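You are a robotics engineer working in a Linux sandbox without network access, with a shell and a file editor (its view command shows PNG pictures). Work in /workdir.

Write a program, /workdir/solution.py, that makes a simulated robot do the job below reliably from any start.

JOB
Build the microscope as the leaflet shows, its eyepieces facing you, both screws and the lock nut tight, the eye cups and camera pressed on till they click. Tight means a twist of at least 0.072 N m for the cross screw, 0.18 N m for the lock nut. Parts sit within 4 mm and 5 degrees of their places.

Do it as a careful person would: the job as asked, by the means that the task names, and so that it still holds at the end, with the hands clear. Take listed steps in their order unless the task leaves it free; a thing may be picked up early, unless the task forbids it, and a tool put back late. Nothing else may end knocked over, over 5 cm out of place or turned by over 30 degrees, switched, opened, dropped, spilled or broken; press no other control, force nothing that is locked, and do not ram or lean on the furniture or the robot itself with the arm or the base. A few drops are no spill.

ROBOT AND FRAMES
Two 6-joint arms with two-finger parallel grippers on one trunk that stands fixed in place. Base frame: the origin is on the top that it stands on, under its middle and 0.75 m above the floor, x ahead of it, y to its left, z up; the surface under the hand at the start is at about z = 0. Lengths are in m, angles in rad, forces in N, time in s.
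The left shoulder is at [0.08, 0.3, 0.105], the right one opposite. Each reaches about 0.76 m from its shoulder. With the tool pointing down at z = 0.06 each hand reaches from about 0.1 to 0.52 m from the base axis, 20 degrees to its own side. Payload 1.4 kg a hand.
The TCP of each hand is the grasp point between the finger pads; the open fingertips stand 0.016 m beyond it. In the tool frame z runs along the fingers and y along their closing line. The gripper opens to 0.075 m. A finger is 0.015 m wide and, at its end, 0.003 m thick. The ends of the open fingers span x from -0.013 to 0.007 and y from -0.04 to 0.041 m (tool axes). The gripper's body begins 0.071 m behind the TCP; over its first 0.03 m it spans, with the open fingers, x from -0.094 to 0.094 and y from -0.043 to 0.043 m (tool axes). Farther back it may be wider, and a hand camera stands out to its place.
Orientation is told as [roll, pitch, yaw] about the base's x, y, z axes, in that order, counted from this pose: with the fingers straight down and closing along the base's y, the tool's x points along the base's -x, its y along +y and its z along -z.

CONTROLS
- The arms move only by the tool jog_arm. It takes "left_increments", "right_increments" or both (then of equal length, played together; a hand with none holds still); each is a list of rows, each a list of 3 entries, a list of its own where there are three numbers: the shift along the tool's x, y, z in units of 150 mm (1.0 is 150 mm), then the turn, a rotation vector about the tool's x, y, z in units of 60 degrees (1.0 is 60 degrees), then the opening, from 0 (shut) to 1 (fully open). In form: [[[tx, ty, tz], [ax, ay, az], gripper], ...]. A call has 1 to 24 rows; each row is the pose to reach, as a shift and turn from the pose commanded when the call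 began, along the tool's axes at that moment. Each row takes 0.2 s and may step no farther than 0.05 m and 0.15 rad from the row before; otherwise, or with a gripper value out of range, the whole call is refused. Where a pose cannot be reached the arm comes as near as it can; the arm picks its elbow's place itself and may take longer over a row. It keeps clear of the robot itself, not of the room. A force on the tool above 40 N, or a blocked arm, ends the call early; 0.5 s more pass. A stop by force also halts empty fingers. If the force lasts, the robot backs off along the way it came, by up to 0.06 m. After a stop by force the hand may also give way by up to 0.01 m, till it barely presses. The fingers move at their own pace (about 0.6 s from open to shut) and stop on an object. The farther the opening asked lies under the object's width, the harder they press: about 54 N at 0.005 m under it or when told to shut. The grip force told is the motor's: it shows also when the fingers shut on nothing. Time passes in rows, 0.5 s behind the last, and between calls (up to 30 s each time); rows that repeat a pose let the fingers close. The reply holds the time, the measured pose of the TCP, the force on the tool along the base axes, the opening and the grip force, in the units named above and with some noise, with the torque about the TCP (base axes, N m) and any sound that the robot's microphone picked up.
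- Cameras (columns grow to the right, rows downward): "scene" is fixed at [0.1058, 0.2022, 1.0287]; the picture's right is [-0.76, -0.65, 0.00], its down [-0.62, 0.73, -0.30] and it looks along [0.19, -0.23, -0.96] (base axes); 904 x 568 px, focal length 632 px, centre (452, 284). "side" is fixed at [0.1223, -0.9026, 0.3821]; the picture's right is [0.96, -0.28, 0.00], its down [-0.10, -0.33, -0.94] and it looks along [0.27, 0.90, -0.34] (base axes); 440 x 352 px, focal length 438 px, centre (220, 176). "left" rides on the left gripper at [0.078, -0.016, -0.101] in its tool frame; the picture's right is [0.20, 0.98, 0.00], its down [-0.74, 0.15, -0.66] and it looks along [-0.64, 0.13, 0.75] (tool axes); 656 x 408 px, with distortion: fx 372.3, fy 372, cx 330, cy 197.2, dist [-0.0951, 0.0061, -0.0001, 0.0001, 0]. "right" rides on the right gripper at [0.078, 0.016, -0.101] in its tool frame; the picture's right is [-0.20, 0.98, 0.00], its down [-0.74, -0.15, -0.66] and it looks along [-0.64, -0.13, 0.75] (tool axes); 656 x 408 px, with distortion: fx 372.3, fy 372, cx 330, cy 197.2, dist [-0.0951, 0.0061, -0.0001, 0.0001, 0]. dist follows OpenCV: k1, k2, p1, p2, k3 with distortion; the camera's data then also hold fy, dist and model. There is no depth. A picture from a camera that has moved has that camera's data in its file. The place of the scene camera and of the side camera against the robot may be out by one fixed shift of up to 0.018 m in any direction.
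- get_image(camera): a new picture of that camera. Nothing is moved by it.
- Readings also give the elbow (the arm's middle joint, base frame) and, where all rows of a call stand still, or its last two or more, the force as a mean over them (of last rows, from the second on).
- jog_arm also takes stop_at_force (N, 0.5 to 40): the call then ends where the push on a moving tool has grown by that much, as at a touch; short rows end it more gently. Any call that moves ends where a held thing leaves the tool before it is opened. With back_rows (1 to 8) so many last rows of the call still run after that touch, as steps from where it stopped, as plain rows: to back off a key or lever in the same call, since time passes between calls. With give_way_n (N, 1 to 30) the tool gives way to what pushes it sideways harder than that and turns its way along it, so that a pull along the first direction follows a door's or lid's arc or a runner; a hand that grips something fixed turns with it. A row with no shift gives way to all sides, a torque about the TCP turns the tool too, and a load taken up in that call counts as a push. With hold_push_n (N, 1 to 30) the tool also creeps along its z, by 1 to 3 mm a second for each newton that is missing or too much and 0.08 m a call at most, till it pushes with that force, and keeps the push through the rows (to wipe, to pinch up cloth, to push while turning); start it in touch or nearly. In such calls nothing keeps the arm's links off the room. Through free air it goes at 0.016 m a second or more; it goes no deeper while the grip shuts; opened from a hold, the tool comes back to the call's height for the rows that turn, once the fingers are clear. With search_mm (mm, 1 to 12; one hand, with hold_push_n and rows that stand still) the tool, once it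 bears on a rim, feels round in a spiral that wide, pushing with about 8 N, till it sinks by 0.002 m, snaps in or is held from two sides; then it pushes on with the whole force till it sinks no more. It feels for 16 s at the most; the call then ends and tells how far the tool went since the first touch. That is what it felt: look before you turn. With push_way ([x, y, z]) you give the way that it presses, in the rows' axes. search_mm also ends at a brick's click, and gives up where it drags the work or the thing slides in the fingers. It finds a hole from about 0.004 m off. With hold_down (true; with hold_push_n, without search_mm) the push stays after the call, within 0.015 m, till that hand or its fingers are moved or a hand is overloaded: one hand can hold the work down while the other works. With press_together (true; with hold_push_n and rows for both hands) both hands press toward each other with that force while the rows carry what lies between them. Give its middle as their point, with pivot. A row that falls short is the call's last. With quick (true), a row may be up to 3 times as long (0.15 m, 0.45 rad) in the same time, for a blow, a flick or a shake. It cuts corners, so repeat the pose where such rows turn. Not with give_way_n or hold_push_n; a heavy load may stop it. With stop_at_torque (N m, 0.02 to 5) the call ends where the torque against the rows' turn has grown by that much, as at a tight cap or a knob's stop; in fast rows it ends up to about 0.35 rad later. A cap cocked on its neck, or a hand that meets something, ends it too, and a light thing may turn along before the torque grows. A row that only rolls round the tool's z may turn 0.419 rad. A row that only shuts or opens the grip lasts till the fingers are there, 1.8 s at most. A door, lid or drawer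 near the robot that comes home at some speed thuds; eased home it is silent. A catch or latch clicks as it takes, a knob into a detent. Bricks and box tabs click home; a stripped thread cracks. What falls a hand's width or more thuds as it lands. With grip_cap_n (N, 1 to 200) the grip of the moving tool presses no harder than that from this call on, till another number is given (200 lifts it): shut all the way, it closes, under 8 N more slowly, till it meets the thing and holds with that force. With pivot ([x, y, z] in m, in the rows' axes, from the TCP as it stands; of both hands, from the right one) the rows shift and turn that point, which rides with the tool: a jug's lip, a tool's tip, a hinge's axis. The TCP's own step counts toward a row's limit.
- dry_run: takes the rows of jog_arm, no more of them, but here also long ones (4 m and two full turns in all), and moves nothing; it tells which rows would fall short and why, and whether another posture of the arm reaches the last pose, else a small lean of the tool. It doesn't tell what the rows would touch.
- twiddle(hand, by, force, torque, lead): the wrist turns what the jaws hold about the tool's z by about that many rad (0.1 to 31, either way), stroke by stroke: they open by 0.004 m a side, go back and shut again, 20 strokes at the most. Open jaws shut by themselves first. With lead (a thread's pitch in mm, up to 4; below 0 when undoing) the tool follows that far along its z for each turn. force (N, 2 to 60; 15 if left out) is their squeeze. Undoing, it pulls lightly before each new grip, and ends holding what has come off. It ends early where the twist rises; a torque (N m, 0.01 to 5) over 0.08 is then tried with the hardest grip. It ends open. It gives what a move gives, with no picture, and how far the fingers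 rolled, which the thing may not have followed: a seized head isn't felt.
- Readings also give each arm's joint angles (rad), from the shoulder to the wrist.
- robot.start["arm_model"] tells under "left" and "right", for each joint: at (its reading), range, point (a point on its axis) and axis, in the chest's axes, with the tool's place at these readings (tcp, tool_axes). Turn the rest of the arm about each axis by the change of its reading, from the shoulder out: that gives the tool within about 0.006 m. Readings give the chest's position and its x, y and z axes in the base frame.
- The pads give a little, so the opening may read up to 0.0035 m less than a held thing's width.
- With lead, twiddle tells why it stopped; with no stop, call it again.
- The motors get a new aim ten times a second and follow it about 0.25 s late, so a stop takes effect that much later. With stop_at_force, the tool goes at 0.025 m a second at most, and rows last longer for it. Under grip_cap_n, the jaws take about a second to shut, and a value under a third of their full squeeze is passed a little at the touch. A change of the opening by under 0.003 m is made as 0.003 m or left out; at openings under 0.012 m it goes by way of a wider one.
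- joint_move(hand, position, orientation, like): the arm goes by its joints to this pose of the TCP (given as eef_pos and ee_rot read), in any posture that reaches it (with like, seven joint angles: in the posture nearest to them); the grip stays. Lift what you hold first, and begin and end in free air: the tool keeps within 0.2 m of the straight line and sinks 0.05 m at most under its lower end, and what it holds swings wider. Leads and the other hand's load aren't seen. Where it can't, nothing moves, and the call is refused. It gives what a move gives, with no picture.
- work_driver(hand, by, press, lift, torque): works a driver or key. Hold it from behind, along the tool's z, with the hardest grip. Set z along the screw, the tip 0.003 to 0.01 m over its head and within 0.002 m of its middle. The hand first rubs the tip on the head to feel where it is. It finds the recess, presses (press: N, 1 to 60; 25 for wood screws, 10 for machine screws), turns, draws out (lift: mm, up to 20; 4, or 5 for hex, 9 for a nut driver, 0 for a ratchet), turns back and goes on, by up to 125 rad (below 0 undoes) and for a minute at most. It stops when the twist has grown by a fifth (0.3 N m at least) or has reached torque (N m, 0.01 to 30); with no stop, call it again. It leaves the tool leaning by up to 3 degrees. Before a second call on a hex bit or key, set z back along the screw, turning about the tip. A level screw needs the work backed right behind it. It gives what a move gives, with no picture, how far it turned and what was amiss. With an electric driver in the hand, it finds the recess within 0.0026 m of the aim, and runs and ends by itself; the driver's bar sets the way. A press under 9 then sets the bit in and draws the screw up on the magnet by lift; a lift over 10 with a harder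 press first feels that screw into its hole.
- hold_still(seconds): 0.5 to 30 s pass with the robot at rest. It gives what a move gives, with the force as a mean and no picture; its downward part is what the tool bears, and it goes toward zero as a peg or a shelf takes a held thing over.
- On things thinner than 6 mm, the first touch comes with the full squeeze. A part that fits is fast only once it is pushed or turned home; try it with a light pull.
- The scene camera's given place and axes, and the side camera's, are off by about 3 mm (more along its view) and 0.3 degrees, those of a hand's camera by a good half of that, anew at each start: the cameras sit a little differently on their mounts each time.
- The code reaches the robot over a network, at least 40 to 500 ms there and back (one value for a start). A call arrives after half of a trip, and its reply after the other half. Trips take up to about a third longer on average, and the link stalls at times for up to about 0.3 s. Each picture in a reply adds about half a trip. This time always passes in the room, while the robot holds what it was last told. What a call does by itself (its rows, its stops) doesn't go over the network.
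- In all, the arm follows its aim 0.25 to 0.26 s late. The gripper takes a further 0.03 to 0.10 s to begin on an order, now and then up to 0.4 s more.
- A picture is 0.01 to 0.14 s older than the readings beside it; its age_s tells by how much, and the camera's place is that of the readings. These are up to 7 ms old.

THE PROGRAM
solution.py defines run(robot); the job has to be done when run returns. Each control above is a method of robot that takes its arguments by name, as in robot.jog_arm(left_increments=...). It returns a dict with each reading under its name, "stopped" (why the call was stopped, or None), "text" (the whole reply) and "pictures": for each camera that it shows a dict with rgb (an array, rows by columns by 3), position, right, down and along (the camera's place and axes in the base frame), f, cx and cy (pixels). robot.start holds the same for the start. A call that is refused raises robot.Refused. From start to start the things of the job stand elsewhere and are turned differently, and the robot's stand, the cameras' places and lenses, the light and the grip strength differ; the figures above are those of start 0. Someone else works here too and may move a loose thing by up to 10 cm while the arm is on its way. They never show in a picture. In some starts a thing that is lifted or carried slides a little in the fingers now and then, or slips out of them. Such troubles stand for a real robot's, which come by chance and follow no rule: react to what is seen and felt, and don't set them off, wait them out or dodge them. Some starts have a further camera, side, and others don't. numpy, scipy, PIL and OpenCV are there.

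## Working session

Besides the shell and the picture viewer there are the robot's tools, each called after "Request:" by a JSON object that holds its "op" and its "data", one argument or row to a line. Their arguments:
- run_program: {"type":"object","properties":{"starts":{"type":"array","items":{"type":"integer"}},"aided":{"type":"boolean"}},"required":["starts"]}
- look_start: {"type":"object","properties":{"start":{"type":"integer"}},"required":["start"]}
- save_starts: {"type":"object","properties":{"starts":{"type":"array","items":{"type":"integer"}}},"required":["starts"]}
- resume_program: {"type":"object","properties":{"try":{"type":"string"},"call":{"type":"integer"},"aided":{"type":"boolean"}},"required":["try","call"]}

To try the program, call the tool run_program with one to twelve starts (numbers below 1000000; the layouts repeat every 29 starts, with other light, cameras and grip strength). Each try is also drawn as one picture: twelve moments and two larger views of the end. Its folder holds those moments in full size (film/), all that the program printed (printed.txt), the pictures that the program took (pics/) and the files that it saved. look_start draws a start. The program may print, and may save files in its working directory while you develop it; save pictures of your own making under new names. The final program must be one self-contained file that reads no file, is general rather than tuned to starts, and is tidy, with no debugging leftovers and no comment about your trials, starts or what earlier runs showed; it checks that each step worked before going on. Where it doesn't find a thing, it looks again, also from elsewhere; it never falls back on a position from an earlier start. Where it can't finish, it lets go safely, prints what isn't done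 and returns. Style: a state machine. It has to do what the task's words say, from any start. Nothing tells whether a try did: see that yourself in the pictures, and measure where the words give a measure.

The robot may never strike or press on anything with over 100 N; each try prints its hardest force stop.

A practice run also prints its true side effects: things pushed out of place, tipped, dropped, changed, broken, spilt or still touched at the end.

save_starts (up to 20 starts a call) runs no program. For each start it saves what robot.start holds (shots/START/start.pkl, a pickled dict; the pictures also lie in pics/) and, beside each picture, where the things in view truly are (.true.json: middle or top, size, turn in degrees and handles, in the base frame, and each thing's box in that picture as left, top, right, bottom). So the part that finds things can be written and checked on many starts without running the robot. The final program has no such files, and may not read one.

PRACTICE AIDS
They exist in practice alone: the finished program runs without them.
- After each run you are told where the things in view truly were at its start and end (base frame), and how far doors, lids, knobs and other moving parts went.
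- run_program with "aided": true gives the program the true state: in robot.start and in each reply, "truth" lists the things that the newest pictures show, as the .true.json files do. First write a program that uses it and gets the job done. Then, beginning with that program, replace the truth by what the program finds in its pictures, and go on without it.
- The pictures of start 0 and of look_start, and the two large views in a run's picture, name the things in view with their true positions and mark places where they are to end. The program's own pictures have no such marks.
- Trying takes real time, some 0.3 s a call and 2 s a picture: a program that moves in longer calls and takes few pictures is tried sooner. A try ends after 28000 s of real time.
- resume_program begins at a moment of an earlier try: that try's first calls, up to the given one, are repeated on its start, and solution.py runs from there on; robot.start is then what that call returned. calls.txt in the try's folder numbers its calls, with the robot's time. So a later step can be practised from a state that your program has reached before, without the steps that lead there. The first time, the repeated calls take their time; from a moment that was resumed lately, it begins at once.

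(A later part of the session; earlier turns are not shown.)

```bash
cd /workdir/src; cat j_arm.py k_hands.py
```

```text
from i_plan import *
# ---------------------------------------------------------------------------------------------
# Moving an arm. Goals are true poses of the tool; what is sent is in terms of its readings.

FULL = 75 * MM


class Trouble(Exception):
    """Something has not gone as planned."""


class Stuck(Trouble):
    """No way to go on is found among the things as they are believed to stand."""


class Lost(Trouble):
    """A thing is not where it was believed to be."""

    def __init__(self, thing):
        super().__init__("the %s is not in its place" % thing.kind.name)
        self.thing = thing


class Arm:
    def __init__(self, robot, world, hand):
        self.robot, self.world, self.hand, self.tool = robot, world, hand, world.tools[hand]
        self.aim = self.told = told_pose(robot.start, hand)
        self.opening, self.cap, self.reply, self.holding = FULL, 200, robot.start, 0.0
        self.lead, self.camera_offsets = np.zeros(6), []
        self.read_picture(robot.start["pictures"][hand])

    def read_picture(self, data):
        """A picture's camera data are a newer reading of the pose, with a small fixed offset."""
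        T = camera_pose(data) @ inv(MOUNT[self.hand])
        self.camera_offsets.append(T[:3, 3] - told_pose(self.reply, self.hand)[:3, 3])
        self.told = pose(-np.median(self.camera_offsets, 0)) @ T
        self.tool.read(self.told)

    @property
    def held(self):
        return next((thing for thing in self.world.known() if thing.parent is self.tool), None)

    @property
    def force(self):
        return np.array(self.reply[self.hand + "_wrist_force"])

    def play(self, goals, **options):
        """Sends poses as rows, and tells whether all of them were played."""
        poses = [self.aim]
        for T in goals:
            x = twist(inv(poses[-1]) @ T)
            n = int(max(norm(x[:3]) / 0.045, norm(x[3:]) / 0.14)) + 1
            poses += [poses[-1] @ nudge(x * (i + 1) / n) for i in range(n)]
        for k in range(1, len(poses), 20):
            steps = [twist(inv(self.aim) @ T) for T in poses[k:k + 20]]
            rows = [[(x[:3] / 0.15).tolist(), (x[3:] / (60 * DEG)).tolist(), self.opening / FULL] for x in steps]
            self.reply = self.robot.jog_arm(**{self.hand + "_increments": rows}, **options)
            azimuths = np.array([wrist_azimuth(self.hand, T) for T in poses[k:k + 20]])
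            swings = [a for a in azimuths[-1] - azimuths if abs(a) > 0.6 * DEG]
            self.aim, self.told = poses[k:k + 20][-1], told_pose(self.reply, self.hand)
            self.tool.read(self.told, swings[-1] if swings else 0.0)
            self.tool.width = self.reply[self.hand + "_gripper_width"]
            self.world.listen(self.reply)
            if self.held and self.tool.width < self.holding - 4 * MM:
                self.aim, self.lead = self.told, np.zeros(6)
                raise Lost(self.held)
            if self.reply["stopped"] or "out of reach" in self.reply["text"] or "would meet" in self.reply["text"]:
                self.aim, self.lead = self.told, np.zeros(6)
                return False
        return True

    def joints_for(self, T):
        q = self.tool.joints_for(T)
        if joint_room(q) < -0.03:
            raise Trouble("the %s arm does not reach" % self.hand)
        return q

    def command(self, T):
        """The pose to ask for so that the tool truly comes to T."""
        X = forward(self.hand, self.joints_for(T))
        return pose(X[:3, 3] + self.lead[:3], rotation(self.lead[3:]) @ X[:3, :3])

    def glide(self, goals, pace=0.01, **options):
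        """Goes along straight lines through the goals, by pace metres a row."""
        poses = []
        for start, T in zip([self.tool.T] + goals, goals):
            x = twist(inv(start) @ T)
            n = int(max(norm(x[:3]) / pace, norm(x[3:]) / min(10 * pace, 0.12))) + 1
            poses += [self.command(between(start, T, (k + 1) / n)) for k in range(n)]
        return self.play(poses, **options)

    def settle(self, T, tolerance, point=(0, 0, 0), axis=UP):
        """Creeps to T till a point of the tool is within tolerance of its place there, and less nearly along an axis.

        Small shifts come out more exactly than turns do, so the tool is turned only where it has to be.
        Where something holds it up, it doesn't push on."""
        tries = []
        for _ in range(8):
            q, place = self.joints_for(T), apply(self.told, point)
            X = forward(self.hand, q)
            error, turn = apply(X, point) - place, rotvec(X[:3, :3] @ self.told[:3, :3].T)
            turn = 0.8 * turn * (norm(turn) > 0.5 * DEG + 5 * tolerance)
            if norm(error - 0.5 * axis * (axis @ error)) < tolerance and not turn.any() or norm(self.aim[:3, 3] - X[:3, 3]) > 0.025:
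                break
            tries.append((norm(error), self.aim))
            if len(tries) > 2 and 1 * MM < tries[-1][0] > 0.6 * tries[-3][0]:
                note("   held up", error * 1000)
                self.play([tries[-3][1]])
                break
            swing = wrist_azimuth(self.hand, pose(error) @ self.told) - self.tool.q[0]
            q[0] += (self.tool.slack + math.copysign(Tool.PLAY, swing)) * (abs(swing) > 0.04 * DEG)
            self.play([pose(apply(forward(self.hand, q), point) - place) @ about(place, nudge(np.r_[0, 0, 0, turn])) @ self.aim])
        self.keep_aim(T)

    def keep_aim(self, T):
        """Takes the present command as the one that brings the tool to T."""
        X = forward(self.hand, self.joints_for(T))
        self.lead = np.r_[self.aim[:3, 3] - X[:3, 3], rotvec(self.aim[:3, :3] @ X[:3, :3].T)]

    def travel(self, q, opening=None, floor=0.0):
        """Goes to these joint readings on a path that is clear of everything."""
        held = self.held
        space = Space(self.world, self.hand, [(t.shape, t.T) for t in self.world.known() if t is not held], floor=floor)
        if held:
            path = space.path(self.tool.q, q, self.tool.width, apply(held.local, held.kind.skin))
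        else:
            self.opening = self.opening if opening is None else opening
            path = space.path(self.tool.q, q, max(self.opening, self.tool.width))
        if path is None:
            self.world.refused.append((self.hand, q))
            raise Trouble("the %s arm finds no free path" % self.hand)
        poses, start = [], inverse(self.hand, self.aim)
        for a, b in zip([self.tool.q if start is None else start] + path, path):
            poses += joint_rows(self.hand, a, b)
        self.lead = np.zeros(6)
        if not self.play(poses) and np.abs(self.tool.q - q).max() > 0.06:
            self.world.refused.append((self.hand, q))
            raise Trouble("the %s arm was stopped on its way" % self.hand)
        self.aim = between(self.aim, self.told, 0.25)

    def grip(self, opening, cap=None, then=(), **options):
        """Opens or shuts the fingers, then goes on through some poses. Gives the width."""
        self.opening = opening
        if cap is not None and cap != self.cap:
            self.cap = options["grip_cap_n"] = cap
        self.play([self.aim, *then], **options)
        return self.tool.width


def joint_rows(hand, a, b):
    """Tool poses along a line of joint angles, with a gentle start and end."""
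    frames = [forward(hand, a + (b - a) * s) for s in np.linspace(0, 1, 13)]
    steps = np.array([twist(inv(A) @ B) for A, B in zip(frames, frames[1:])])
    rows = 12 * max(np.linalg.norm(steps[:, :3], axis=1).max() / 0.04, np.linalg.norm(steps[:, 3:], axis=1).max() / 0.125)
    speeds = np.r_[0.25, 0.6, np.ones(max(math.ceil(rows - 1.7), 0)), 0.55, 0.22, 0.08] if rows > 0.35 else np.ones(1)
    return [forward(hand, a + (b - a) * s) for s in np.cumsum(speeds) / speeds.sum()]
from j_arm import *
# ---------------------------------------------------------------------------------------------
# Looking, picking and putting.

POSTURES = [rz(heading * DEG) @ ry(-lean * DEG) @ DOWN @ rz(roll * DEG)
            for heading in range(0, 360, 20) for lean in (0, 15, 30, 45) for roll in (0, 45, -45, 90, -90, 135, -135, 180)
            if lean or not roll]
LOOKOUTS = np.array([(0.5, 0.3), (0.2, 0.3), (0.18, 0.1), (0.45, 0.1), (0.47, -0.12), (0.17, -0.1), (0.18, -0.29), (0.48, -0.3)])


class Hands:
    def __init__(self, robot):
        self.robot, self.world = robot, World(robot.start)
        self.arms = {hand: Arm(robot, self.world, hand) for hand in HANDS}

    def look(self, camera, steady=None):
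        reply = self.robot.get_image(camera=camera)
        data = reply["pictures"][camera]
        self.world.listen(reply)
        if camera in self.arms:
            self.arms[camera].read_picture(data)
        return self.world.follow(self.world.view(data, camera), steady)

    def look_at_load(self, arm, steady=False):
        """Tells how well the held thing is seen. It may have slid or swung between the pads."""
        thing = arm.held
        view = self.look(arm.hand, thing if steady else None)
        if view.quality.get(thing, 0.0) < (SEEN if steady else 0.55):
            down, A = -arm.tool.T[2, :3] * (1, 0, 1), adjoint(inv(thing.local))
            poses = [pose(down * drop) @ ry(angle * DEG) @ thing.local for drop in (0, 0.011) for angle in (0, -12, 12, -24, 24)]
            self.world.seek(view, thing, poses, A @ spread(np.array([4, 0.5, 4]) * MM, np.array([1, 4, 1])) @ A.T)
        return view.quality.get(thing, 0.0)

    def park(self, hand):
        arm = self.arms[hand]
        if np.abs(arm.tool.q - PARK[hand]).max() > 0.1:
            arm.travel(PARK[hand], FULL, self.world.unknown_height())

    def park_both(self):
        for hand in sorted(HANDS, key=lambda hand: -norm(self.arms[hand].tool.q - PARK[hand])):
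            self.park(hand)

    def use(self, hand):
        self.park(OTHER[hand])
        return self.arms[hand]

    def viewpoint(self, hand, point, distances, wish, floor=0.0):
        """Joints at which the hand's camera looks at a point. wish gives a cost for the line of sight."""
        tool, options = self.world.tools[hand], []
        space = Space(self.world, hand, [(t.shape, t.T) for t in self.world.known()], True, floor)
        ray = MOUNT[hand][:3, :3] @ unit(np.array([0, -0.18, 1]))
        for k, distance in enumerate(distances):
            for R in POSTURES:
                T = pose(point) @ R @ pose(-MOUNT[hand][:3, 3] - ray * distance)
                q = tool.rough_joints(T) if T[2, 3] > floor + 0.03 else None
                if joint_room(q) > 0.1 and not self.world.refuses(hand, q):
                    options.append((wish(R[:3, :3] @ ray) + 0.15 * norm(q - tool.q) + 0.2 * k, len(options), q))
        return next((q for _, _, q in sorted(options)[:150] if min(space.gaps(q, FULL)) > 0.02), None)

    def inspect(self, point, wish, hand="right"):
        """Looks at a point from near by with a hand's camera."""
        q = self.viewpoint(hand, point, (0.17, 0.21, 0.26), wish)
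        if q is not None:
            self.use(hand).travel(q, FULL)
        return self.look(hand)

    def search(self, camera, fallen=False):
        search = Search(self.world, self.look(camera))
        search.run(fallen)
        return search.strangers

    def search_at(self, point, distance, slant=(0, 0), fallen=False):
        """Searches round a point of the table with a hand's camera. Gives the places of what it can't name."""
        floor, sight = self.world.unknown_height(), unit(np.r_[slant, -1.0])
        for hand in HANDS if point[1] < 0.08 else HANDS[::-1]:
            q = self.viewpoint(hand, np.r_[point[:2], 0], distance + np.arange(4) * 0.05, lambda ray: angle_between(ray, sight), floor)
            if q is not None:
                self.use(hand).travel(q, FULL, floor)
                return self.search(hand, fallen)
        return []

    def survey(self):
        """Looks over the whole table."""
        for camera in ("scene", *HANDS):
            search = Search(self.world, self.world.follow(self.world.view(self.robot.start["pictures"][camera], camera)))
            search.run()
        for hand, arm in self.arms.items():
            arm.play(joint_rows(hand, arm.tool.q, arm.tool.q - (0, 0.4, 0, 0, 0, 0)))
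            self.park(hand)
        self.search("scene")
        self.find([self.world.base], np.array([0.35, -0.3]))
        self.look_round()

    def look_round(self):
        for point in self.lookouts():
            self.search_at(point, 0.3)
        self.find(self.world.things[:-3], self.world.base.T[:2, 3])

    def lookouts(self):
        base = self.world.base
        return np.clip(LOOKOUTS + (0, base.T[1, 3] if base.known else -0.25), -0.75, 0.6)

    def find(self, things, near):
        """Searches round a place, then wherever something unnamed lies, from new sides till the things are found."""
        for distance, slant in ((0.26, (0, 0)), (0.2, (0.5, -0.4)), (0.24, (0.3, 0.7))):
            if all(thing.known for thing in things):
                return
            strangers, seen = self.search_at(near, distance, slant, True), [near]
            if not all(thing.known for thing in things):
                self.park_both()
                strangers += self.search("scene", True)
            while not all(thing.known for thing in things):
                places = [(norm(p[:2] - near) + cost, p[:2]) for group, cost in ((strangers, 0), (self.lookouts(), 0.3)) for p in group
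                          if min(norm(p[:2] - other) for other in seen) > 0.07 and -0.02 < p[0] < 0.7]
                if not places:
                    break
                seen.append(min(places, key=lambda place: place[0])[1])
                strangers += self.search_at(seen[-1], distance, slant, True)

    def forget(self, thing):
        """Takes a thing to be somewhere on the table near where it was. A hand that had it opens."""
        arm = next((arm for arm in self.arms.values() if arm.held is thing), None)
        thing.attach(None)
        thing.known = False
        if arm:
            arm.tool.load = 0.0
            arm.grip(min(arm.holding + 7 * MM, FULL))

    def examine(self, thing, step):
        """Looks at a fitted part till it has been seen well. The height of a shallow one shows only from the side."""
        middle, best = apply(thing.T, thing.shape.centre), 0.0
        hand = max(HANDS, key=lambda hand: norm(self.arms[hand].tool.q - PARK[hand]))
        for other in self.world.built():
            other.loosen(other.play * np.outer(*[np.eye(6)[5]] * 2) / 4)
        for k, wish in enumerate((None, lambda ray: abs(ray[2] + 0.3), lambda ray: abs(ray[2] + 0.8) + abs(ray[1] - 0.4),
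                                  lambda ray: abs(ray[2] + 0.5) + abs(ray[1] + 0.6))):
            view = self.inspect(middle, wish) if wish else self.look(hand)
            if k and not view.shows(thing):
                poses = [step.seat @ shift(0, 0, z) @ rz(angle * DEG) for z in np.arange(0, step.depth + 5 * MM, 8 * MM)
                         for angle in ((0, -12, 12, -24, 24) if step.spins else (0,))]
                self.world.seek(view, thing, poses, thing.nudged())
            best = max(best, view.quality.get(thing, 0.0))
            note("result", view.quality.get(thing), view.amount.get(thing), step.offset(thing), np.sqrt(np.diag(thing.doubt(thing.parent))))
            if view.shows(thing) and (k or step.depth > 5 * MM):
                return
        if best < 0.3:
            raise Lost(thing)

    def pick(self, thing, stance):
        arm = self.seize(thing, stance)
        arm.tool.load = thing.kind.mass
        arm.glide([pose(thing.rise) @ arm.tool.T], 5 * MM)

    def seize(self, thing, stance):
        """Shuts the fingers on a thing. One that the coming hand sees badly is first checked from above."""
        arm, grip, middle = self.use(stance.hand), stance.grip.T, apply(stance.T, thing.shape.centre)
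        thing.relabel(min((thing.T @ turn for turn in thing.kind.turns), key=lambda T: norm(T - stance.T)))

        def goal(back):
            return pose(stance.way * back) @ thing.T @ grip

        def check_place():
            if np.linalg.norm(apply(thing.T, thing.kind.skin) - apply(stance.T, thing.kind.skin), axis=1).max() > 8 * MM:
                raise Trouble("the %s has moved" % thing.kind.name)

        def seen(checked):
            view = self.look(arm.hand, thing if checked else None)
            check_place()
            return view.quality.get(thing, checked) > (0.2 if checked else SEEN)

        grazing = unit((goal(0) @ MOUNT[arm.hand])[:3, 3] - middle)[2] < 0.45
        for checked in (True,) if grazing else (False, True):
            if checked and not self.inspect(middle, lambda ray: 2 * ray[2], arm.hand).shows(thing):
                raise Lost(thing)
            check_place()
            arm.travel(arm.joints_for(goal(APPROACH)), stance.opening)
            if seen(checked):
                break
        else:
            raise Lost(thing)
        arm.settle(goal(APPROACH), 2 * MM)
        arm.glide([goal(14 * MM)])
        seen(True)
        arm.settle(goal(14 * MM), 1 * MM)
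        arm.glide([goal(0)], 5 * MM)
        arm.settle(goal(0), 0.7 * MM)
        width = arm.grip(thing.kind.squash and stance.grip.width - thing.kind.squash, 200)
        note("grip", thing.kind.name, width, twist(inv(goal(0)) @ arm.tool.T))
        if abs(width - stance.grip.width + 1.5 * MM) > 3.5 * MM:
            arm.grip(stance.opening)
            arm.glide([goal(APPROACH)])
            raise Lost(thing)
        self.clasp(arm, thing, grip)
        return arm

    def clasp(self, arm, thing, grip):
        """Takes in that the closing fingers have centred the thing and squared it to themselves."""
        thing.attach(arm.tool)
        A = adjoint(inv(thing.local))
        thing.loosen(A @ spread(np.array([0.3, 3, 0.3]) * MM, np.array([2, 0.5, 2])) @ A.T)
        axes = np.eye(6)[[1, 3, 5]]
        arm.tool.measure(thing, axes @ twist(thing.local @ grip), np.diag([0.3 * MM, 0.5 * DEG, 0.5 * DEG]) ** 2, axes)
        arm.holding = arm.tool.width

    def release(self, arm, stance, parent):
        thing = arm.held
        thing.attach(parent)
        arm.tool.load = 0.0
        arm.grip(stance.opening)
        return thing

    def withdraw(self, arm, stance):
        T = arm.tool.T
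        arm.glide([pose(stance.way * 8 * MM) @ T], 4 * MM)
        arm.glide([pose(stance.way * APPROACH) @ T])

    def put(self, stance):
        """Sets the held thing down on the table."""
        arm = self.arms[stance.hand]
        thing = arm.held

        def goal(height):
            return pose(UP * height) @ stance.T @ inv(thing.local)

        arm.travel(arm.joints_for(goal(HOVER)))
        note("load", thing.kind.name, self.look_at_load(arm), twist(thing.local @ stance.grip.T))
        arm.settle(goal(HOVER), 2 * MM)
        arm.glide([goal(4 * MM), goal(-1.5 * MM)], 4 * MM)
        note("put", thing.kind.name, twist(inv(stance.T) @ thing.T))
        self.release(arm, stance, None)
        thing.put(shift(*(thing.T - stance.T)[:2, 3], 0) @ stance.T, 1.5 * MM, 2 if thing.kind.folds else 0.1)
        self.withdraw(arm, stance)
        self.look(arm.hand)

    def put_away(self, arm, pick):
        """Sets the held thing down on the nearest free spot."""
        planner = Planner(self.world, arm.held)
        errand = planner.transfer([pick], planner.spots(pick.T[:3, 3]))
        if errand is None:
            raise Stuck("there is no place to put the %s down" % arm.held.kind.name)
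        self.put(errand.goal)

    def lower_and_open(self):
        """The last resort: a held thing is lowered till it rests on something, and let go."""
        for arm in self.arms.values():
            if arm.held:
                drop = apply(arm.held.T, arm.held.kind.skin)[:, 2].min()
                arm.glide([shift(0, 0, -drop) @ arm.tool.T], 5 * MM, stop_at_force=10)
                self.forget(arm.held)
```

```bash
cd /workdir/src; cat l_fit.py m_turn.py n_base.py
```

```text
from k_hands import *
# ---------------------------------------------------------------------------------------------
# Fitting a held part into or over its seat.

FINGERTIP, TIP_CORNERS = (0, 0, 16 * MM), np.array([(7, 0, 16), (-6, 0, 16)]) * MM


class Fitting:
    def __init__(self, hands, step, carrier, stance):
        self.hands, self.world, self.step, self.carrier, self.stance = hands, hands.world, step, carrier, stance
        self.arm = hands.arms[stance.hand]
        self.thing = self.arm.held
        self.seat = step.seat @ min(step.kind.turns, key=lambda turn: norm(carrier.T @ step.seat @ turn - stance.T))

    @property
    def axis(self):
        return (self.carrier.T @ self.seat)[:3, 2]

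    def goal(self, height):
        return self.carrier.T @ self.seat @ shift(0, 0, height) @ inv(self.thing.local)

    def offset(self):
        return twist(inv(self.carrier.T @ self.seat) @ self.thing.T)

    def look(self):
        """Near its seat, a part's shadow may be taken for it."""
        quality = self.hands.look_at_load(self.arm, True)
        if quality < SEEN:
            note("held thing not seen", quality)

    def slipped(self):
        slip = twist(self.thing.local @ self.stance.grip.T)
        return norm(slip[:3]) > 7 * MM or abs(slip[4]) > 12 * DEG

    def look_in_touch(self):
        """The wrist bends under a load, and the part may slide in the fingers."""
        tool = self.arm.tool
        tool.loosen(40 * tool.wobble())
        self.thing.loosen(loosely(self.thing.shape, 0.4 * MM, 0.7))
        self.carrier.loosen(self.carrier.play / 2)
        self.look()
        tool.loosen(40 * tool.wobble())

    def hover(self):
        arm, depth = self.arm, self.step.depth
        arm.glide([self.goal(depth + 4 * MM)], 4 * MM)
        self.look()
        arm.settle(self.goal(depth + 3 * MM), 0.35 * MM, self.thing.local[:3, 3], self.axis)
        note("hover", self.offset(), np.sqrt(np.diag(self.thing.doubt(self.carrier))), arm.force)

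    def feel_round(self, millimetres):
        arm = self.arm
        arm.play([arm.aim] * 2, hold_push_n=6, push_way=(arm.aim[:3, :3].T @ -self.axis).tolist(), search_mm=millimetres)
        arm.aim, arm.lead = arm.told, np.zeros(6)

    def sunk(self):
        self.look_in_touch()
        note("seen", self.offset() - [0, 0, self.step.depth, 0, 0, 0], self.arm.force)
        return self.step.depth - self.offset()[2]

    def insert(self):
        arm, step = self.arm, self.step
        self.world.clicked = False
        arm.travel(arm.joints_for(self.goal(step.depth + HOVER)))
        quality = self.hands.look_at_load(arm)
        note("load", self.thing.kind.name, quality, twist(self.thing.local @ self.stance.grip.T))
        if quality > 0.3 and not self.slipped():
            arm.settle(self.goal(step.depth + HOVER), 2 * MM, self.thing.local[:3, 3], self.axis)
            free = arm.force
            for attempt in range(6):
                self.hover()
                if (arm.force - free) @ self.axis > 11:
                    break
                if self.enter(attempt) and self.slide():
                    return
                self.back_off(4 * MM)
                if self.slipped():
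                    break
            self.back_off(HOVER)
        if self.slipped():
            raise Trouble("the %s has slid in the fingers" % step.name)
        self.world.refused.append((arm.hand, arm.tool.q))
        raise Trouble("the %s does not go in" % step.name)

    def back_off(self, height):
        self.arm.glide([pose(self.axis * max(self.step.depth + height - self.offset()[2], height / 2)) @ self.arm.tool.T], 4 * MM)
        self.look_in_touch()

    def enter(self, attempt):
        """Brings the part's end into the seat. Feeling round would tip a part that is held high, so that comes later."""
        arm, step = self.arm, self.step
        way, low = min(step.depth - step.short, 5 * MM), self.stance.grip.T[2, 3] < 45 * MM and not step.kind.squash
        if not (low and attempt):
            arm.glide([self.goal(step.depth - way - 2 * MM)], 1.5 * MM)
            note("probe", self.offset() - [0, 0, step.depth, 0, 0, 0], arm.force)
            if self.sunk() > 0.5 * way:
                return True
        if low or attempt > 1 and not step.kind.squash:
            self.feel_round(4 if low else 2)
        return self.sunk() > 0.5 * way

    def slide(self):
        """Takes the part the rest of the way, and tells whether it got there."""
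        arm, step = self.arm, self.step
        while self.offset()[2] > step.short + 0.02:
            height = self.offset()[2]
            arm.glide([self.goal(max(height - 0.04, step.short + 0.01))], 6 * MM)
            self.look_in_touch()
            note("slid", self.offset(), arm.force)
            if self.offset()[2] > height - 5 * MM:
                return False
        arm.glide([self.goal(step.short - 2 * MM)], 3 * MM)
        self.look_in_touch()
        note("home", self.offset(), arm.force)
        return self.offset()[2] < step.short + (5 * MM if step.clicks else 2.5 * MM)

    def straighten(self):
        """Turns a part that is in its seat to the right heading."""
        for _ in range(3):
            place = apply(self.thing.T, (0, 0, 0))
            self.arm.glide([about(place, nudge(np.r_[0, 0, 0, -self.axis * self.offset()[5]])) @ self.arm.tool.T], 2 * MM)
            self.arm.keep_aim(self.arm.tool.T)
            self.look_in_touch()
            note("straightened", self.offset(), self.arm.force)
            if abs(self.offset()[5]) < 1 * DEG:
                break

    def let_go(self):
        """A part that spins would be turned by a wrist that springs back, so the hand first eases off."""
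        arm, step = self.arm, self.step
        if step.spins:
            arm.glide([pose(self.axis * 0.5 * MM) @ arm.tool.T])
        self.hands.release(arm, self.stance, self.carrier)
        self.thing.reset(self.carrier, step.seat @ shift(0, 0, step.thread.travel if step.thread else 0),
                         loosely(self.thing.shape, 1.5 * MM, np.array([2, 2, 3 if step.kind.folds else 0.1])))
        self.hands.withdraw(arm, self.stance)


class Pressing:
    """Presses a part that sits on the head home with the fingertips."""

    OPENING = 26 * MM

    def __init__(self, hands, step, thing, stance):
        self.hands, self.step, self.thing, self.stance = hands, step, thing, stance
        self.arm = hands.use(stance.hand)
        thing.relabel(stance.T)
        corners = apply(stance.grip.T, TIP_CORNERS)
        tip = np.average(corners, 0, np.exp(-corners[:, 2] / MM))
        self.touch = pose(UP * thing.shape.high[2] - tip) @ stance.grip.T

    def goal(self, height):
        return self.thing.T @ shift(0, 0, height) @ self.touch

    def look(self):
        tool, head = self.arm.tool, self.thing.parent
        tool.loosen(40 * tool.wobble())
        head.loosen(head.play / 2)
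        self.hands.look(self.arm.hand)

    def run(self):
        """Pushes deeper and deeper till the click is heard. The push aims at the head's axis, or the head would spin."""
        arm, world = self.arm, self.hands.world
        arm.travel(arm.joints_for(self.goal(HOVER + 8 * MM)), self.OPENING)
        for height, tolerance in ((12 * MM, 1.5 * MM), (4 * MM, 0.7 * MM)):
            self.hands.look(arm.hand)
            arm.glide([self.goal(height)], 5 * MM)
            arm.settle(self.goal(height), tolerance, FINGERTIP, self.thing.T[:3, 2])
        start, axis, place = self.goal(0), self.thing.T[:3, 2], self.thing.T[:3, 3]
        inward = unit((self.thing.parent.T[:3, 3] - apply(start, FINGERTIP)) * (1, 1, 0))
        way, aside = inward * norm(axis[:2]) - UP * axis[2], np.zeros(3)
        for depth in np.arange(3, 25, 3) * MM:
            going = arm.play([arm.command(pose(way * (depth - back) + aside) @ start) for back in (2 * MM, 1 * MM, 0, 0, 0)])
            self.look()
            drift = self.thing.T[:3, 3] - place
            aside -= 0.7 * (drift - axis * (axis @ drift))
            note("pressed", depth, self.step.offset(self.thing), drift * 1000, arm.force)
            if world.clicked or not going or norm(arm.force) > 30 or norm(drift) > 8 * MM:
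                break
        arm.play([arm.command(pose(axis * height) @ start) for height in (0, 4 * MM, 10 * MM, HOVER + 8 * MM)])
from l_fit import *
# ---------------------------------------------------------------------------------------------
# Running a screw or a nut down. The tool can't stand upright over either, so the leaning hand
# pinches the head and swings round the thread's axis, stroke by stroke. Its pads are the clutch.


class Swing:
    """A way to hold a head, and the angles round its axis between which the hand is free to go."""

    def __init__(self, hand, lean, flip):
        self.hand, self.lean, self.flip, self.first, self.last = hand, lean, flip, 0.0, 0.0

    @property
    def middle(self):
        return (self.first + self.last) / 2

    @property
    def size(self):
        return self.first - self.last


class Turning:
    def __init__(self, hands, step, carrier, thing):
        self.hands, self.step, self.carrier, self.thing = hands, step, carrier, thing
        self.head, self.thread = step.kind.shape.solids[-1], step.thread
        self.opening = 2 * self.head.outer[0] + 6 * MM
        self.swing = self.arm = None

    def goal(self, swing, angle, height):
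        """The tool's pose, with the fingers' lowest corner on the axis, for a head that stands so high."""
        corner = self.head.T[2, 3] - self.head.height + max(height, 0) + self.thread.over
        return (self.carrier.T @ self.step.seat @ rz(angle) @ shift(0, 0, corner)
                @ ry(-swing.lean) @ DOWN @ rz(swing.flip) @ mm(6 if swing.flip else -7, 0, -16))

    def plan(self, ignored=()):
        """The swing that is longest, and easy on the joints."""
        planner, angles, options = Planner(self.hands.world, self.thing, ignored), np.arange(360, 0, -4) * DEG, []

        def free(swing, angle):
            poses = [self.goal(swing, angle, height) for height in (2 * MM, self.thread.travel + 8 * MM)]
            return (all(planner.strain(swing.hand, T) < math.inf for T in poses)
                    and planner.crowding(swing.hand, poses, self.opening + 7 * MM) < math.inf)

        for swing in [Swing(hand, lean * DEG, flip) for hand in HANDS for lean in (*LEANS[1:-1], 15, 54) for flip in (0, math.pi)]:
            marks = [free(swing, angle) for angle in angles] * 2
            count, k = max(((marks[k:k + 30] + [False]).index(False), k) for k in range(len(angles)))
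            swing.first, swing.last = angles[k], angles[k] - (count - 1) * 4 * DEG
            options.append((count * (1 if swing.hand == "right" else 0.7) - 3 * swing.lean, swing))
        return max(options, key=lambda option: option[0])[1]

    def clearing(self):
        """An errand that takes a part away, if that makes the swing much longer."""
        world = self.hands.world
        loose, now = world.movable(), self.plan()
        swing = now if now.size > 50 * DEG else self.plan(loose)
        note("swing", now.size / DEG, swing.size / DEG)
        if now.size > 0.6 * swing.size:
            return None
        tool = world.tools[swing.hand]
        balls = np.vstack([tool.balls(tool.rough_joints(self.goal(swing, angle, 2 * MM)), self.opening + 7 * MM)
                           for angle in np.linspace(swing.first, swing.last, 8)])
        return removal(world, [thing for thing in loose if thing is not self.thing and touches(thing, balls, BODY_GAP)], balls)

    def approach(self, height):
        arm, swing, middle = self.arm, self.swing, self.swing.middle
        arm.travel(arm.joints_for(self.goal(swing, middle, height + HOVER)), self.opening)
        for level, tolerance in ((height + 9 * MM, 1 * MM), (max(height, 4 * MM), 0.6 * MM)):
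            self.hands.look(arm.hand, self.thing)
            arm.glide([self.goal(swing, middle, level)], 3 * MM)
            arm.settle(self.goal(swing, middle, level), tolerance, FINGERTIP)
        arm.glide([self.goal(swing, angle, height) for angle in np.linspace(middle, swing.first, 6)], 0.012)

    def stroke(self, height, push=0.0, **options):
        """Pinches the head, swings ahead, lets go and swings back. Tells whether it "turned", "stopped" or "missed"."""
        arm, swing = self.arm, self.swing
        angles = np.linspace(swing.first, swing.last, int(swing.size / 0.135) + 2)
        rows = [arm.command(shift(0, 0, -push * (angle < swing.first)) @ self.goal(swing, angle, height)) for angle in angles]
        lead, width = arm.lead, arm.grip(0, self.thread.squeeze, rows[1:], **options)
        stopped = arm.reply["stopped"]
        f, t, g, e = arm.force, arm.reply[arm.hand + "_wrist_torque"], arm.reply[arm.hand + "_grip_force"], twist(inv(self.goal(swing, swing.last, height)) @ arm.tool.T)
        reached = min(range(len(rows)), key=lambda k: norm(rows[k] - arm.aim))
        arm.grip(self.opening, then=rows[max(reached - 1, 0)::-1])
        error = apply(self.goal(swing, swing.first, height), FINGERTIP) - apply(arm.tool.T, FINGERTIP)
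        arm.lead = np.clip(lead + np.r_[0.3 * error[:2], np.zeros(4)], -0.02, 0.02)
        note("  stroke", height * 1e3, width, g, f, np.array(t), e, error * 1e3, arm.force, reached)
        if abs(width - 2 * self.head.outer[0]) > 2.5 * MM or norm(error) > 4 * MM or stopped and "torque" not in stopped:
            return "missed"
        return "stopped" if stopped else "turned"

    def leave(self, height):
        self.thing.reset(self.carrier, self.step.seat @ shift(0, 0, max(height, 0)), spread(np.array([0.1, 0.1, 0.7]) * MM, 0.1))
        self.arm.glide([self.goal(self.swing, self.swing.first, height + 7 * MM), self.goal(self.swing, self.swing.middle, height + HOVER)], 6 * MM)

    def run(self, again):
        """Turns till two strokes running meet the twist, then lets the pads slip on the head twice."""
        self.swing = self.plan()
        if self.swing.size < 10 * DEG:
            raise Stuck("no hand has room to turn the %s" % self.step.name)
        self.arm = self.hands.use(self.swing.hand)
        each = 1.1 * self.swing.size / (2 * math.pi) * self.thread.pitch
        height = float(np.clip(self.step.offset(self.thing)[2], 0, self.thread.travel)) if again else self.thread.travel
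        for _ in range(8):
            self.approach(height)
            results = []
            while "missed" not in results and len(results) < 40 and height > -2 * self.thread.travel:
                firm, push = results.count("stopped") > 1, 1.5 * MM * (height > self.thread.travel - 3 * each)
                results.append(self.stroke(height) if firm else self.stroke(height, push, stop_at_torque=self.thread.twist))
                height -= each * (results[-1] == "turned" and not firm)
                if results[-4:] == ["stopped", "stopped", "turned", "turned"]:
                    return self.leave(0.0)
                if results[-2:] == ["stopped", "turned"] and not firm:
                    results = ["turned"] * len(results)
                elif results[-1] == "stopped":
                    height = min(height, 0.0)
            self.leave(height)
        raise Trouble("the %s does not get tight" % self.step.name)
from m_turn import *
# ---------------------------------------------------------------------------------------------
# Turning the base on the table. The fingertips pinch the low frame that takes the column's foot.

FRAME_GRIPS = pinch((0, 60, 18), ENDS, 47, spots=((-6, 16), (7, 16)), leans=(0, 12, 24))
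BASE_RIM = np.array([(x, y, 12, 11) for x in np.linspace(-69.5, 69.5, 9) for y in np.linspace(-89.5, 89.5, 11)]) * MM


def misheading(base):
    """The turn that makes the base face the robot."""
    return (math.pi / 2 - yaw_of(base.T)) % (2 * math.pi) - math.pi


class Facing:
    OPENING = 63 * MM

    def __init__(self, hands):
        self.hands, self.world, self.base = hands, hands.world, hands.world.base
        self.loose = self.world.movable()
        self.planner = Planner(self.world, self.base, self.loose)
        options = [(self.cost(poses), poses) for poses in self.courses()]
        cost, self.poses = min(options, key=lambda option: option[0])
        if cost == math.inf:
            raise Stuck("there is no room to turn the base")
        self.hand, self.grip, self.count = max(self.holds(), key=lambda hold: hold[2] - 5 * hold[1].lean * DEG - (hold[0] == "left"))

    def courses(self):
        """Lists of poses by which the base first slides, then turns."""
        T, angle = self.base.T, misheading(self.base)
        for x in (0.32, 0.34, 0.36, np.clip(T[0, 3], 0.31, 0.37)):
            for dy in (0, -0.02, 0.02, -0.04, 0.04):
                way = np.array([x - T[0, 3], dy, 0])
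                slid = [pose(way * s) @ T for s in np.linspace(0, 1, round(norm(way) / 0.01) + 1)]
                for turn in [angle] + [angle - math.copysign(2 * math.pi, angle)] * (abs(angle) > 2.5):
                    yield slid + [slid[-1] @ rz(a) for a in np.linspace(0, turn, int(abs(turn) / 0.08) + 2)[1:]]

    def swept(self, poses):
        return np.vstack([moved(T, BASE_RIM) for T in poses[::-2]])

    def cost(self, poses):
        balls = self.swept(poses)
        room = min(self.world.table.distances(balls[:, :3] + UP * 0.015).min() - 0.011,
                   *(shape.distance(apply(inv(T), balls[:, :3])).min() - 0.011 for shape, T in self.planner.others + ROBOT))
        return math.inf if room < 6 * MM else sum(touches(thing, balls, 0.012) for thing in self.loose) + 0.05 * len(poses) + 0.03 / room

    def holds(self):
        """For each hand and grip, through how many of the poses it can go."""
        for hand in HANDS:
            for grip in FRAME_GRIPS:
                if apply(grip.T, TIP_CORNERS)[:, 2].min() > 17.9 * MM:
                    poses = [[shift(0, 0, z) @ T @ grip.T for z in (0, APPROACH)] for T in self.poses]
                    free = [all(self.planner.strain(hand, T) < math.inf for T in pair)
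                            and self.planner.crowding(hand, pair, self.OPENING) < math.inf for pair in poses]
                    yield hand, grip, (free + [False]).index(False)

    def clearing(self):
        """An errand that takes a part out of the way of the base or the hand, if one is in it."""
        tool = self.world.tools[self.hand]
        balls = np.vstack([self.swept(self.poses)] + [tool.balls(tool.rough_joints(T @ self.grip.T), self.OPENING) for T in self.poses[:self.count:2]])
        things = [thing for thing in self.loose if touches(thing, balls, 0.01)]
        errand = removal(self.world, things, balls)
        if self.count < 4 or things and not errand:
            raise Stuck("there is no room to turn the base")
        return errand

    def stroke(self):
        """Takes the base as far along its course as the hand can go."""
        arm, base, grip = self.hands.use(self.hand), self.base, self.grip.T
        arm.travel(arm.joints_for(shift(0, 0, APPROACH) @ base.T @ grip), self.OPENING)
        for height in (15 * MM, 4 * MM):
            if not self.hands.look(arm.hand).shows(base):
                raise Lost(base)
            arm.glide([shift(0, 0, height) @ base.T @ grip], 5 * MM)
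            arm.settle(shift(0, 0, height) @ base.T @ grip, 1 * MM)
        arm.glide([shift(0, 0, -0.8 * MM) @ base.T @ grip], 2 * MM)
        width = arm.grip(0, 200)
        note("base grip", width, arm.force, self.count, len(self.poses))
        if abs(width - self.grip.width) < 4 * MM:
            held = inv(base.T) @ arm.tool.T @ shift(0, 0, 0.5 * MM)
            arm.glide([T @ held for T in self.poses[1:self.count]], 0.011)
            note("base turned", arm.tool.width, arm.force, np.array(arm.reply[arm.hand + "_wrist_torque"]), twist(inv(self.poses[self.count - 1] @ held) @ arm.tool.T))
            T = arm.tool.T @ inv(held)
            base.put(shift(*T[:2, 3], 0) @ rz(yaw_of(T)), 3 * MM, 3)
            arm.glide([arm.tool.T])
        arm.grip(self.OPENING)
        arm.glide([shift(0, 0, APPROACH) @ arm.tool.T], 8 * MM)
        if not self.hands.look(arm.hand).shows(base):
            raise Lost(base)
```

```bash
cd /workdir/src; cat o_job.py
```

```text
from n_base import *
# ---------------------------------------------------------------------------------------------
# The job, as a state machine. Each state is a method that gives the next one.


class Job:
    MOST_TROUBLES, MOST_ERRANDS, MOST_TRIES = 12, 25, 4

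    def __init__(self, robot):
        self.robot, self.hands = robot, Hands(robot)
        self.world = self.hands.world
        self.built, self.tries, self.undone = {"base": self.world.base}, collections.Counter(), []
        self.errand = self.trouble = None
        self.troubles = self.errands = 0
        self.state = self.survey

    @property
    def step(self):
        return next((step for step in STEPS if step.name not in self.built), None)

    @property
    def carrier(self):
        return self.built[self.step.carrier]

    @property
    def parts(self):
        """The things that may serve for the step in hand."""
        return [thing for thing in self.world.things if thing.kind is self.step.kind and thing not in self.built.values()]

    @property
    def fitted(self):
        """The part that has been put in its place but not yet accepted."""
        return next((thing for thing in self.parts if thing.known and thing.parent is self.carrier), None)

    @property
    def askew(self):
        """The first step whose part has spun out of line."""
        return next((step for step in STEPS if step.spins and step.name in self.built
                     and abs(step.offset(self.built[step.name])[5]) > 2.5 * DEG
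                     and self.tries["straightening", step.name] < self.MOST_TRIES), None)

    def run(self):
        while self.state:
            try:
                self.state = self.state()
            except (Trouble, self.robot.Refused) as trouble:
                note("TROUBLE", trouble)
                self.trouble, self.troubles = trouble, self.troubles + 1
                self.state = self.recover if self.troubles < self.MOST_TROUBLES else self.give_up
            checkpoint(self)

    def survey(self):
        self.hands.survey()
        return self.plan

    def plan(self):
        world, step = self.world, self.step
        self.need([world.base])
        if len(self.built) == 1 and abs(misheading(world.base)) > 16 * DEG and self.errands < self.MOST_ERRANDS:
            return self.face
        if self.askew:
            return self.straighten
        if step is None:
            return self.finish
        if self.fitted:
            return self.check
        self.need(self.parts)
        errand = step.thread and self.errands < 4 and Turning(self.hands, step, self.carrier, self.parts[0]).clearing()
        return self.start(errand or Fetching(world, step, self.carrier).errand(self.errands < 3))

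    def need(self, things):
        if not any(thing.known for thing in things):
            self.hands.find(things[:1], things[0].T[:2, 3])
            if not things[0].known:
                raise Trouble("no %s is found" % things[0].kind.name)

    def start(self, errand):
        self.errand, self.errands = errand, self.errands + 1
        if errand is None or self.errands > self.MOST_ERRANDS:
            raise Stuck("there is no way to get at the %s" % self.step.name)
        note("errand", self.step.name, errand.thing.kind.name, errand.fits, desc(errand.pick), desc(errand.goal), errand.goal.T[:2, 3])
        return self.take

    def face(self):
        """Turns the base to face the robot, once the parts round it are cleared away."""
        facing = Facing(self.hands)
        errand = facing.clearing()
        if errand:
            return self.start(errand)
        self.errands += 1
        facing.stroke()
        return self.plan

    def take(self):
        self.hands.pick(self.errand.thing, self.errand.pick)
        return self.fit if self.errand.fits else self.set_down

    def set_down(self):
        self.hands.put(self.errand.goal)
        return self.plan

    def fit(self):
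        fitting = Fitting(self.hands, self.step, self.carrier, self.errand.goal)
        fitting.insert()
        fitting.let_go()
        self.trouble = None
        return self.check

    def check(self):
        """Looks whether the part sits in its place. One that doesn't is taken off and fitted anew."""
        step, thing = self.step, self.fitted
        self.hands.examine(thing, step)
        if self.askew:
            return self.straighten
        offset = step.offset(thing)
        if offset[2] > step.highest or norm(offset[3:5]) > (12 if step.thread else 4) * DEG:
            thing.attach(None)
            thing.rise = (self.carrier.T @ step.seat)[:3, 2] * (max(step.depth - offset[2], 0) + HOVER)
            raise Trouble("the %s is not home" % step.name)
        if step.clicks and not self.world.clicked:
            return self.press
        return self.turn if step.thread else self.accept

    def press(self):
        step, thing = self.step, self.fitted
        self.tries["pressing", step.name] += 1
        stance = Planner(self.world, thing).in_place()
        if stance is None or self.tries["pressing", step.name] > self.MOST_TRIES:
            self.undone.append("the click of the " + step.name)
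            return self.accept
        Pressing(self.hands, step, thing, stance).run()
        thing.loosen(spread(0.7 * MM, 0.1))
        return self.check

    def turn(self):
        Turning(self.hands, self.step, self.carrier, self.fitted).run(self.trouble is not None)
        return self.accept

    def accept(self):
        step, thing = self.step, self.fitted
        step.seat_in_belief(thing)
        self.built[step.name], self.trouble, self.troubles, self.errands = thing, None, 0, 0
        self.world.refused.clear()
        self.tries.clear()
        return self.plan

    def straighten(self):
        step = self.askew
        thing = self.built[step.name]
        self.tries["straightening", step.name] += 1
        stance = Planner(self.world, thing).in_place()
        note("straighten", step.name, step.offset(thing), stance and desc(stance))
        if stance:
            self.hands.seize(thing, stance)
            fitting = Fitting(self.hands, step, self.built[step.carrier], stance)
            fitting.straighten()
            fitting.let_go()
            self.hands.examine(thing, step)
            step.seat_in_belief(thing)
        return self.plan

    def recover(self):
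        if isinstance(self.trouble, Lost):
            self.seek(self.trouble.thing)
        elif isinstance(self.trouble, Stuck):
            self.world.refused.clear()
            self.hands.look_round()
        self.empty_hands()
        return self.plan

    def seek(self, thing):
        if thing not in self.built.values() or len(self.built) == 1:
            self.hands.forget(thing)
            self.hands.find([thing], thing.T[:2, 3])

    def empty_hands(self):
        """Puts a held part back where it came from; a built one is let go where it is."""
        for arm in self.hands.arms.values():
            step = next((step for step in STEPS if arm.held and self.built.get(step.name) is arm.held), None)
            if step:
                arm.held.attach(self.built[step.carrier])
                arm.grip(min(arm.tool.width + 7 * MM, FULL))
            elif arm.held:
                self.hands.put_away(arm, self.errand.pick)

    def give_up(self):
        for action in (self.empty_hands, self.hands.lower_and_open, self.hands.park_both):
            with contextlib.suppress(Trouble, self.robot.Refused):
                action()
        print("Stopped because %s." % self.trouble)
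        return self.report

    def finish(self):
        self.hands.park_both()
        return self.report

    def report(self):
        for step in STEPS:
            if step.name not in self.built:
                self.undone.append("the " + step.name)
            elif step.spins and abs(step.offset(self.built[step.name])[5]) > 5 * DEG:
                self.undone.append("the heading of the " + step.name)
        print("Not done: %s." % ", ".join(self.undone) if self.undone else "The microscope is built.")


def run(robot):
    Job(robot).run()


def checkpoint(job):
    pass


def desc(stance):
    return ""
```

Request:
{"op": "resume_program", "data": {
  "try": "044_start1",
  "call": 1023,
  "aided": true
}}

```text
start 1: the program ran to its end; ended at 2609 s after 389 calls; force stops 0; side effects: none; picture: runs/053_start1/film.png
truly, at the start (base frame, m): microscope base middle [0.361, -0.376, 0.015], turned -92.0 degrees; stage disc middle [0.166, -0.244, 0.004], turned 85.0 degrees; stage clip middle [0.087, -0.442, 0.009], turned -126.0 degrees; stage clip middle [0.15, -0.45, 0.009], turned 165.0 degrees; upright column middle [0.607, -0.025, 0.089], turned -122.0 degrees; long spacer middle [0.137, -0.125, 0.035], turned 121.0 degrees; ring lamp middle [0.422, -0.201, 0.01], turned 177.0 degrees; short spacer middle [0.478, -0.041, 0.01], turned 79.0 degrees; focus arm middle [0.253, -0.194, 0.025], turned -179.0 degrees; zoom barrel middle [0.471, -0.511, 0.051], turned 90.0 degrees; binocular head middle [0.546, -0.698, 0.031], turned 175.0 degrees; eyepiece middle [0.214, -0.631, 0.022], turned -93.0 degrees; eyepiece middle [0.41, -0.546, 0.022], turned -99.0 degrees; camera tube middle [0.3, -0.55, 0.021], turned 162.0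 degrees; cross screw middle [0.517, -0.628, 0.004], turned 10.0 degrees; cross screw middle [0.31, -0.627, 0.004], turned 24.0 degrees
truly, at the end (base frame, m): microscope base middle [0.361, -0.376, 0.015], turned -92.0 degrees; stage disc middle [0.331, -0.375, 0.022], turned 80.0 degrees; stage clip middle [0.35, -0.342, 0.027], turned -119.0 degrees; stage clip middle [0.348, -0.409, 0.027], turned 116.0 degrees; upright column middle [0.421, -0.379, 0.107], turned 88.0 degrees; long spacer middle [0.421, -0.379, 0.061], turned 88.0 degrees; ring lamp middle [0.362, -0.377, 0.106], turned -92.0 degrees; short spacer middle [0.421, -0.379, 0.126], turned 88.0 degrees; focus arm middle [0.369, -0.377, 0.161], turned -92.0 degrees; zoom barrel middle [0.332, -0.376, 0.159], turned 87.0 degrees; binocular head middle [0.321, -0.376, 0.231], turned -92.0 degrees; eyepiece middle [0.288, -0.343, 0.253], turned -61.0 degrees; eyepiece middle [0.285, -0.405, 0.253], turned 98.0 degrees; camera tube middle [0.346, -0.377, 0.258], turned -170.0 degrees; cross screw middle [0.422, -0.346, 0.02], turned 85.0 degrees; lock nut middle [0.421, -0.379, 0.194], turned -102.0 degrees
Not done: the click of the camera, the heading of the binocular head.
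```

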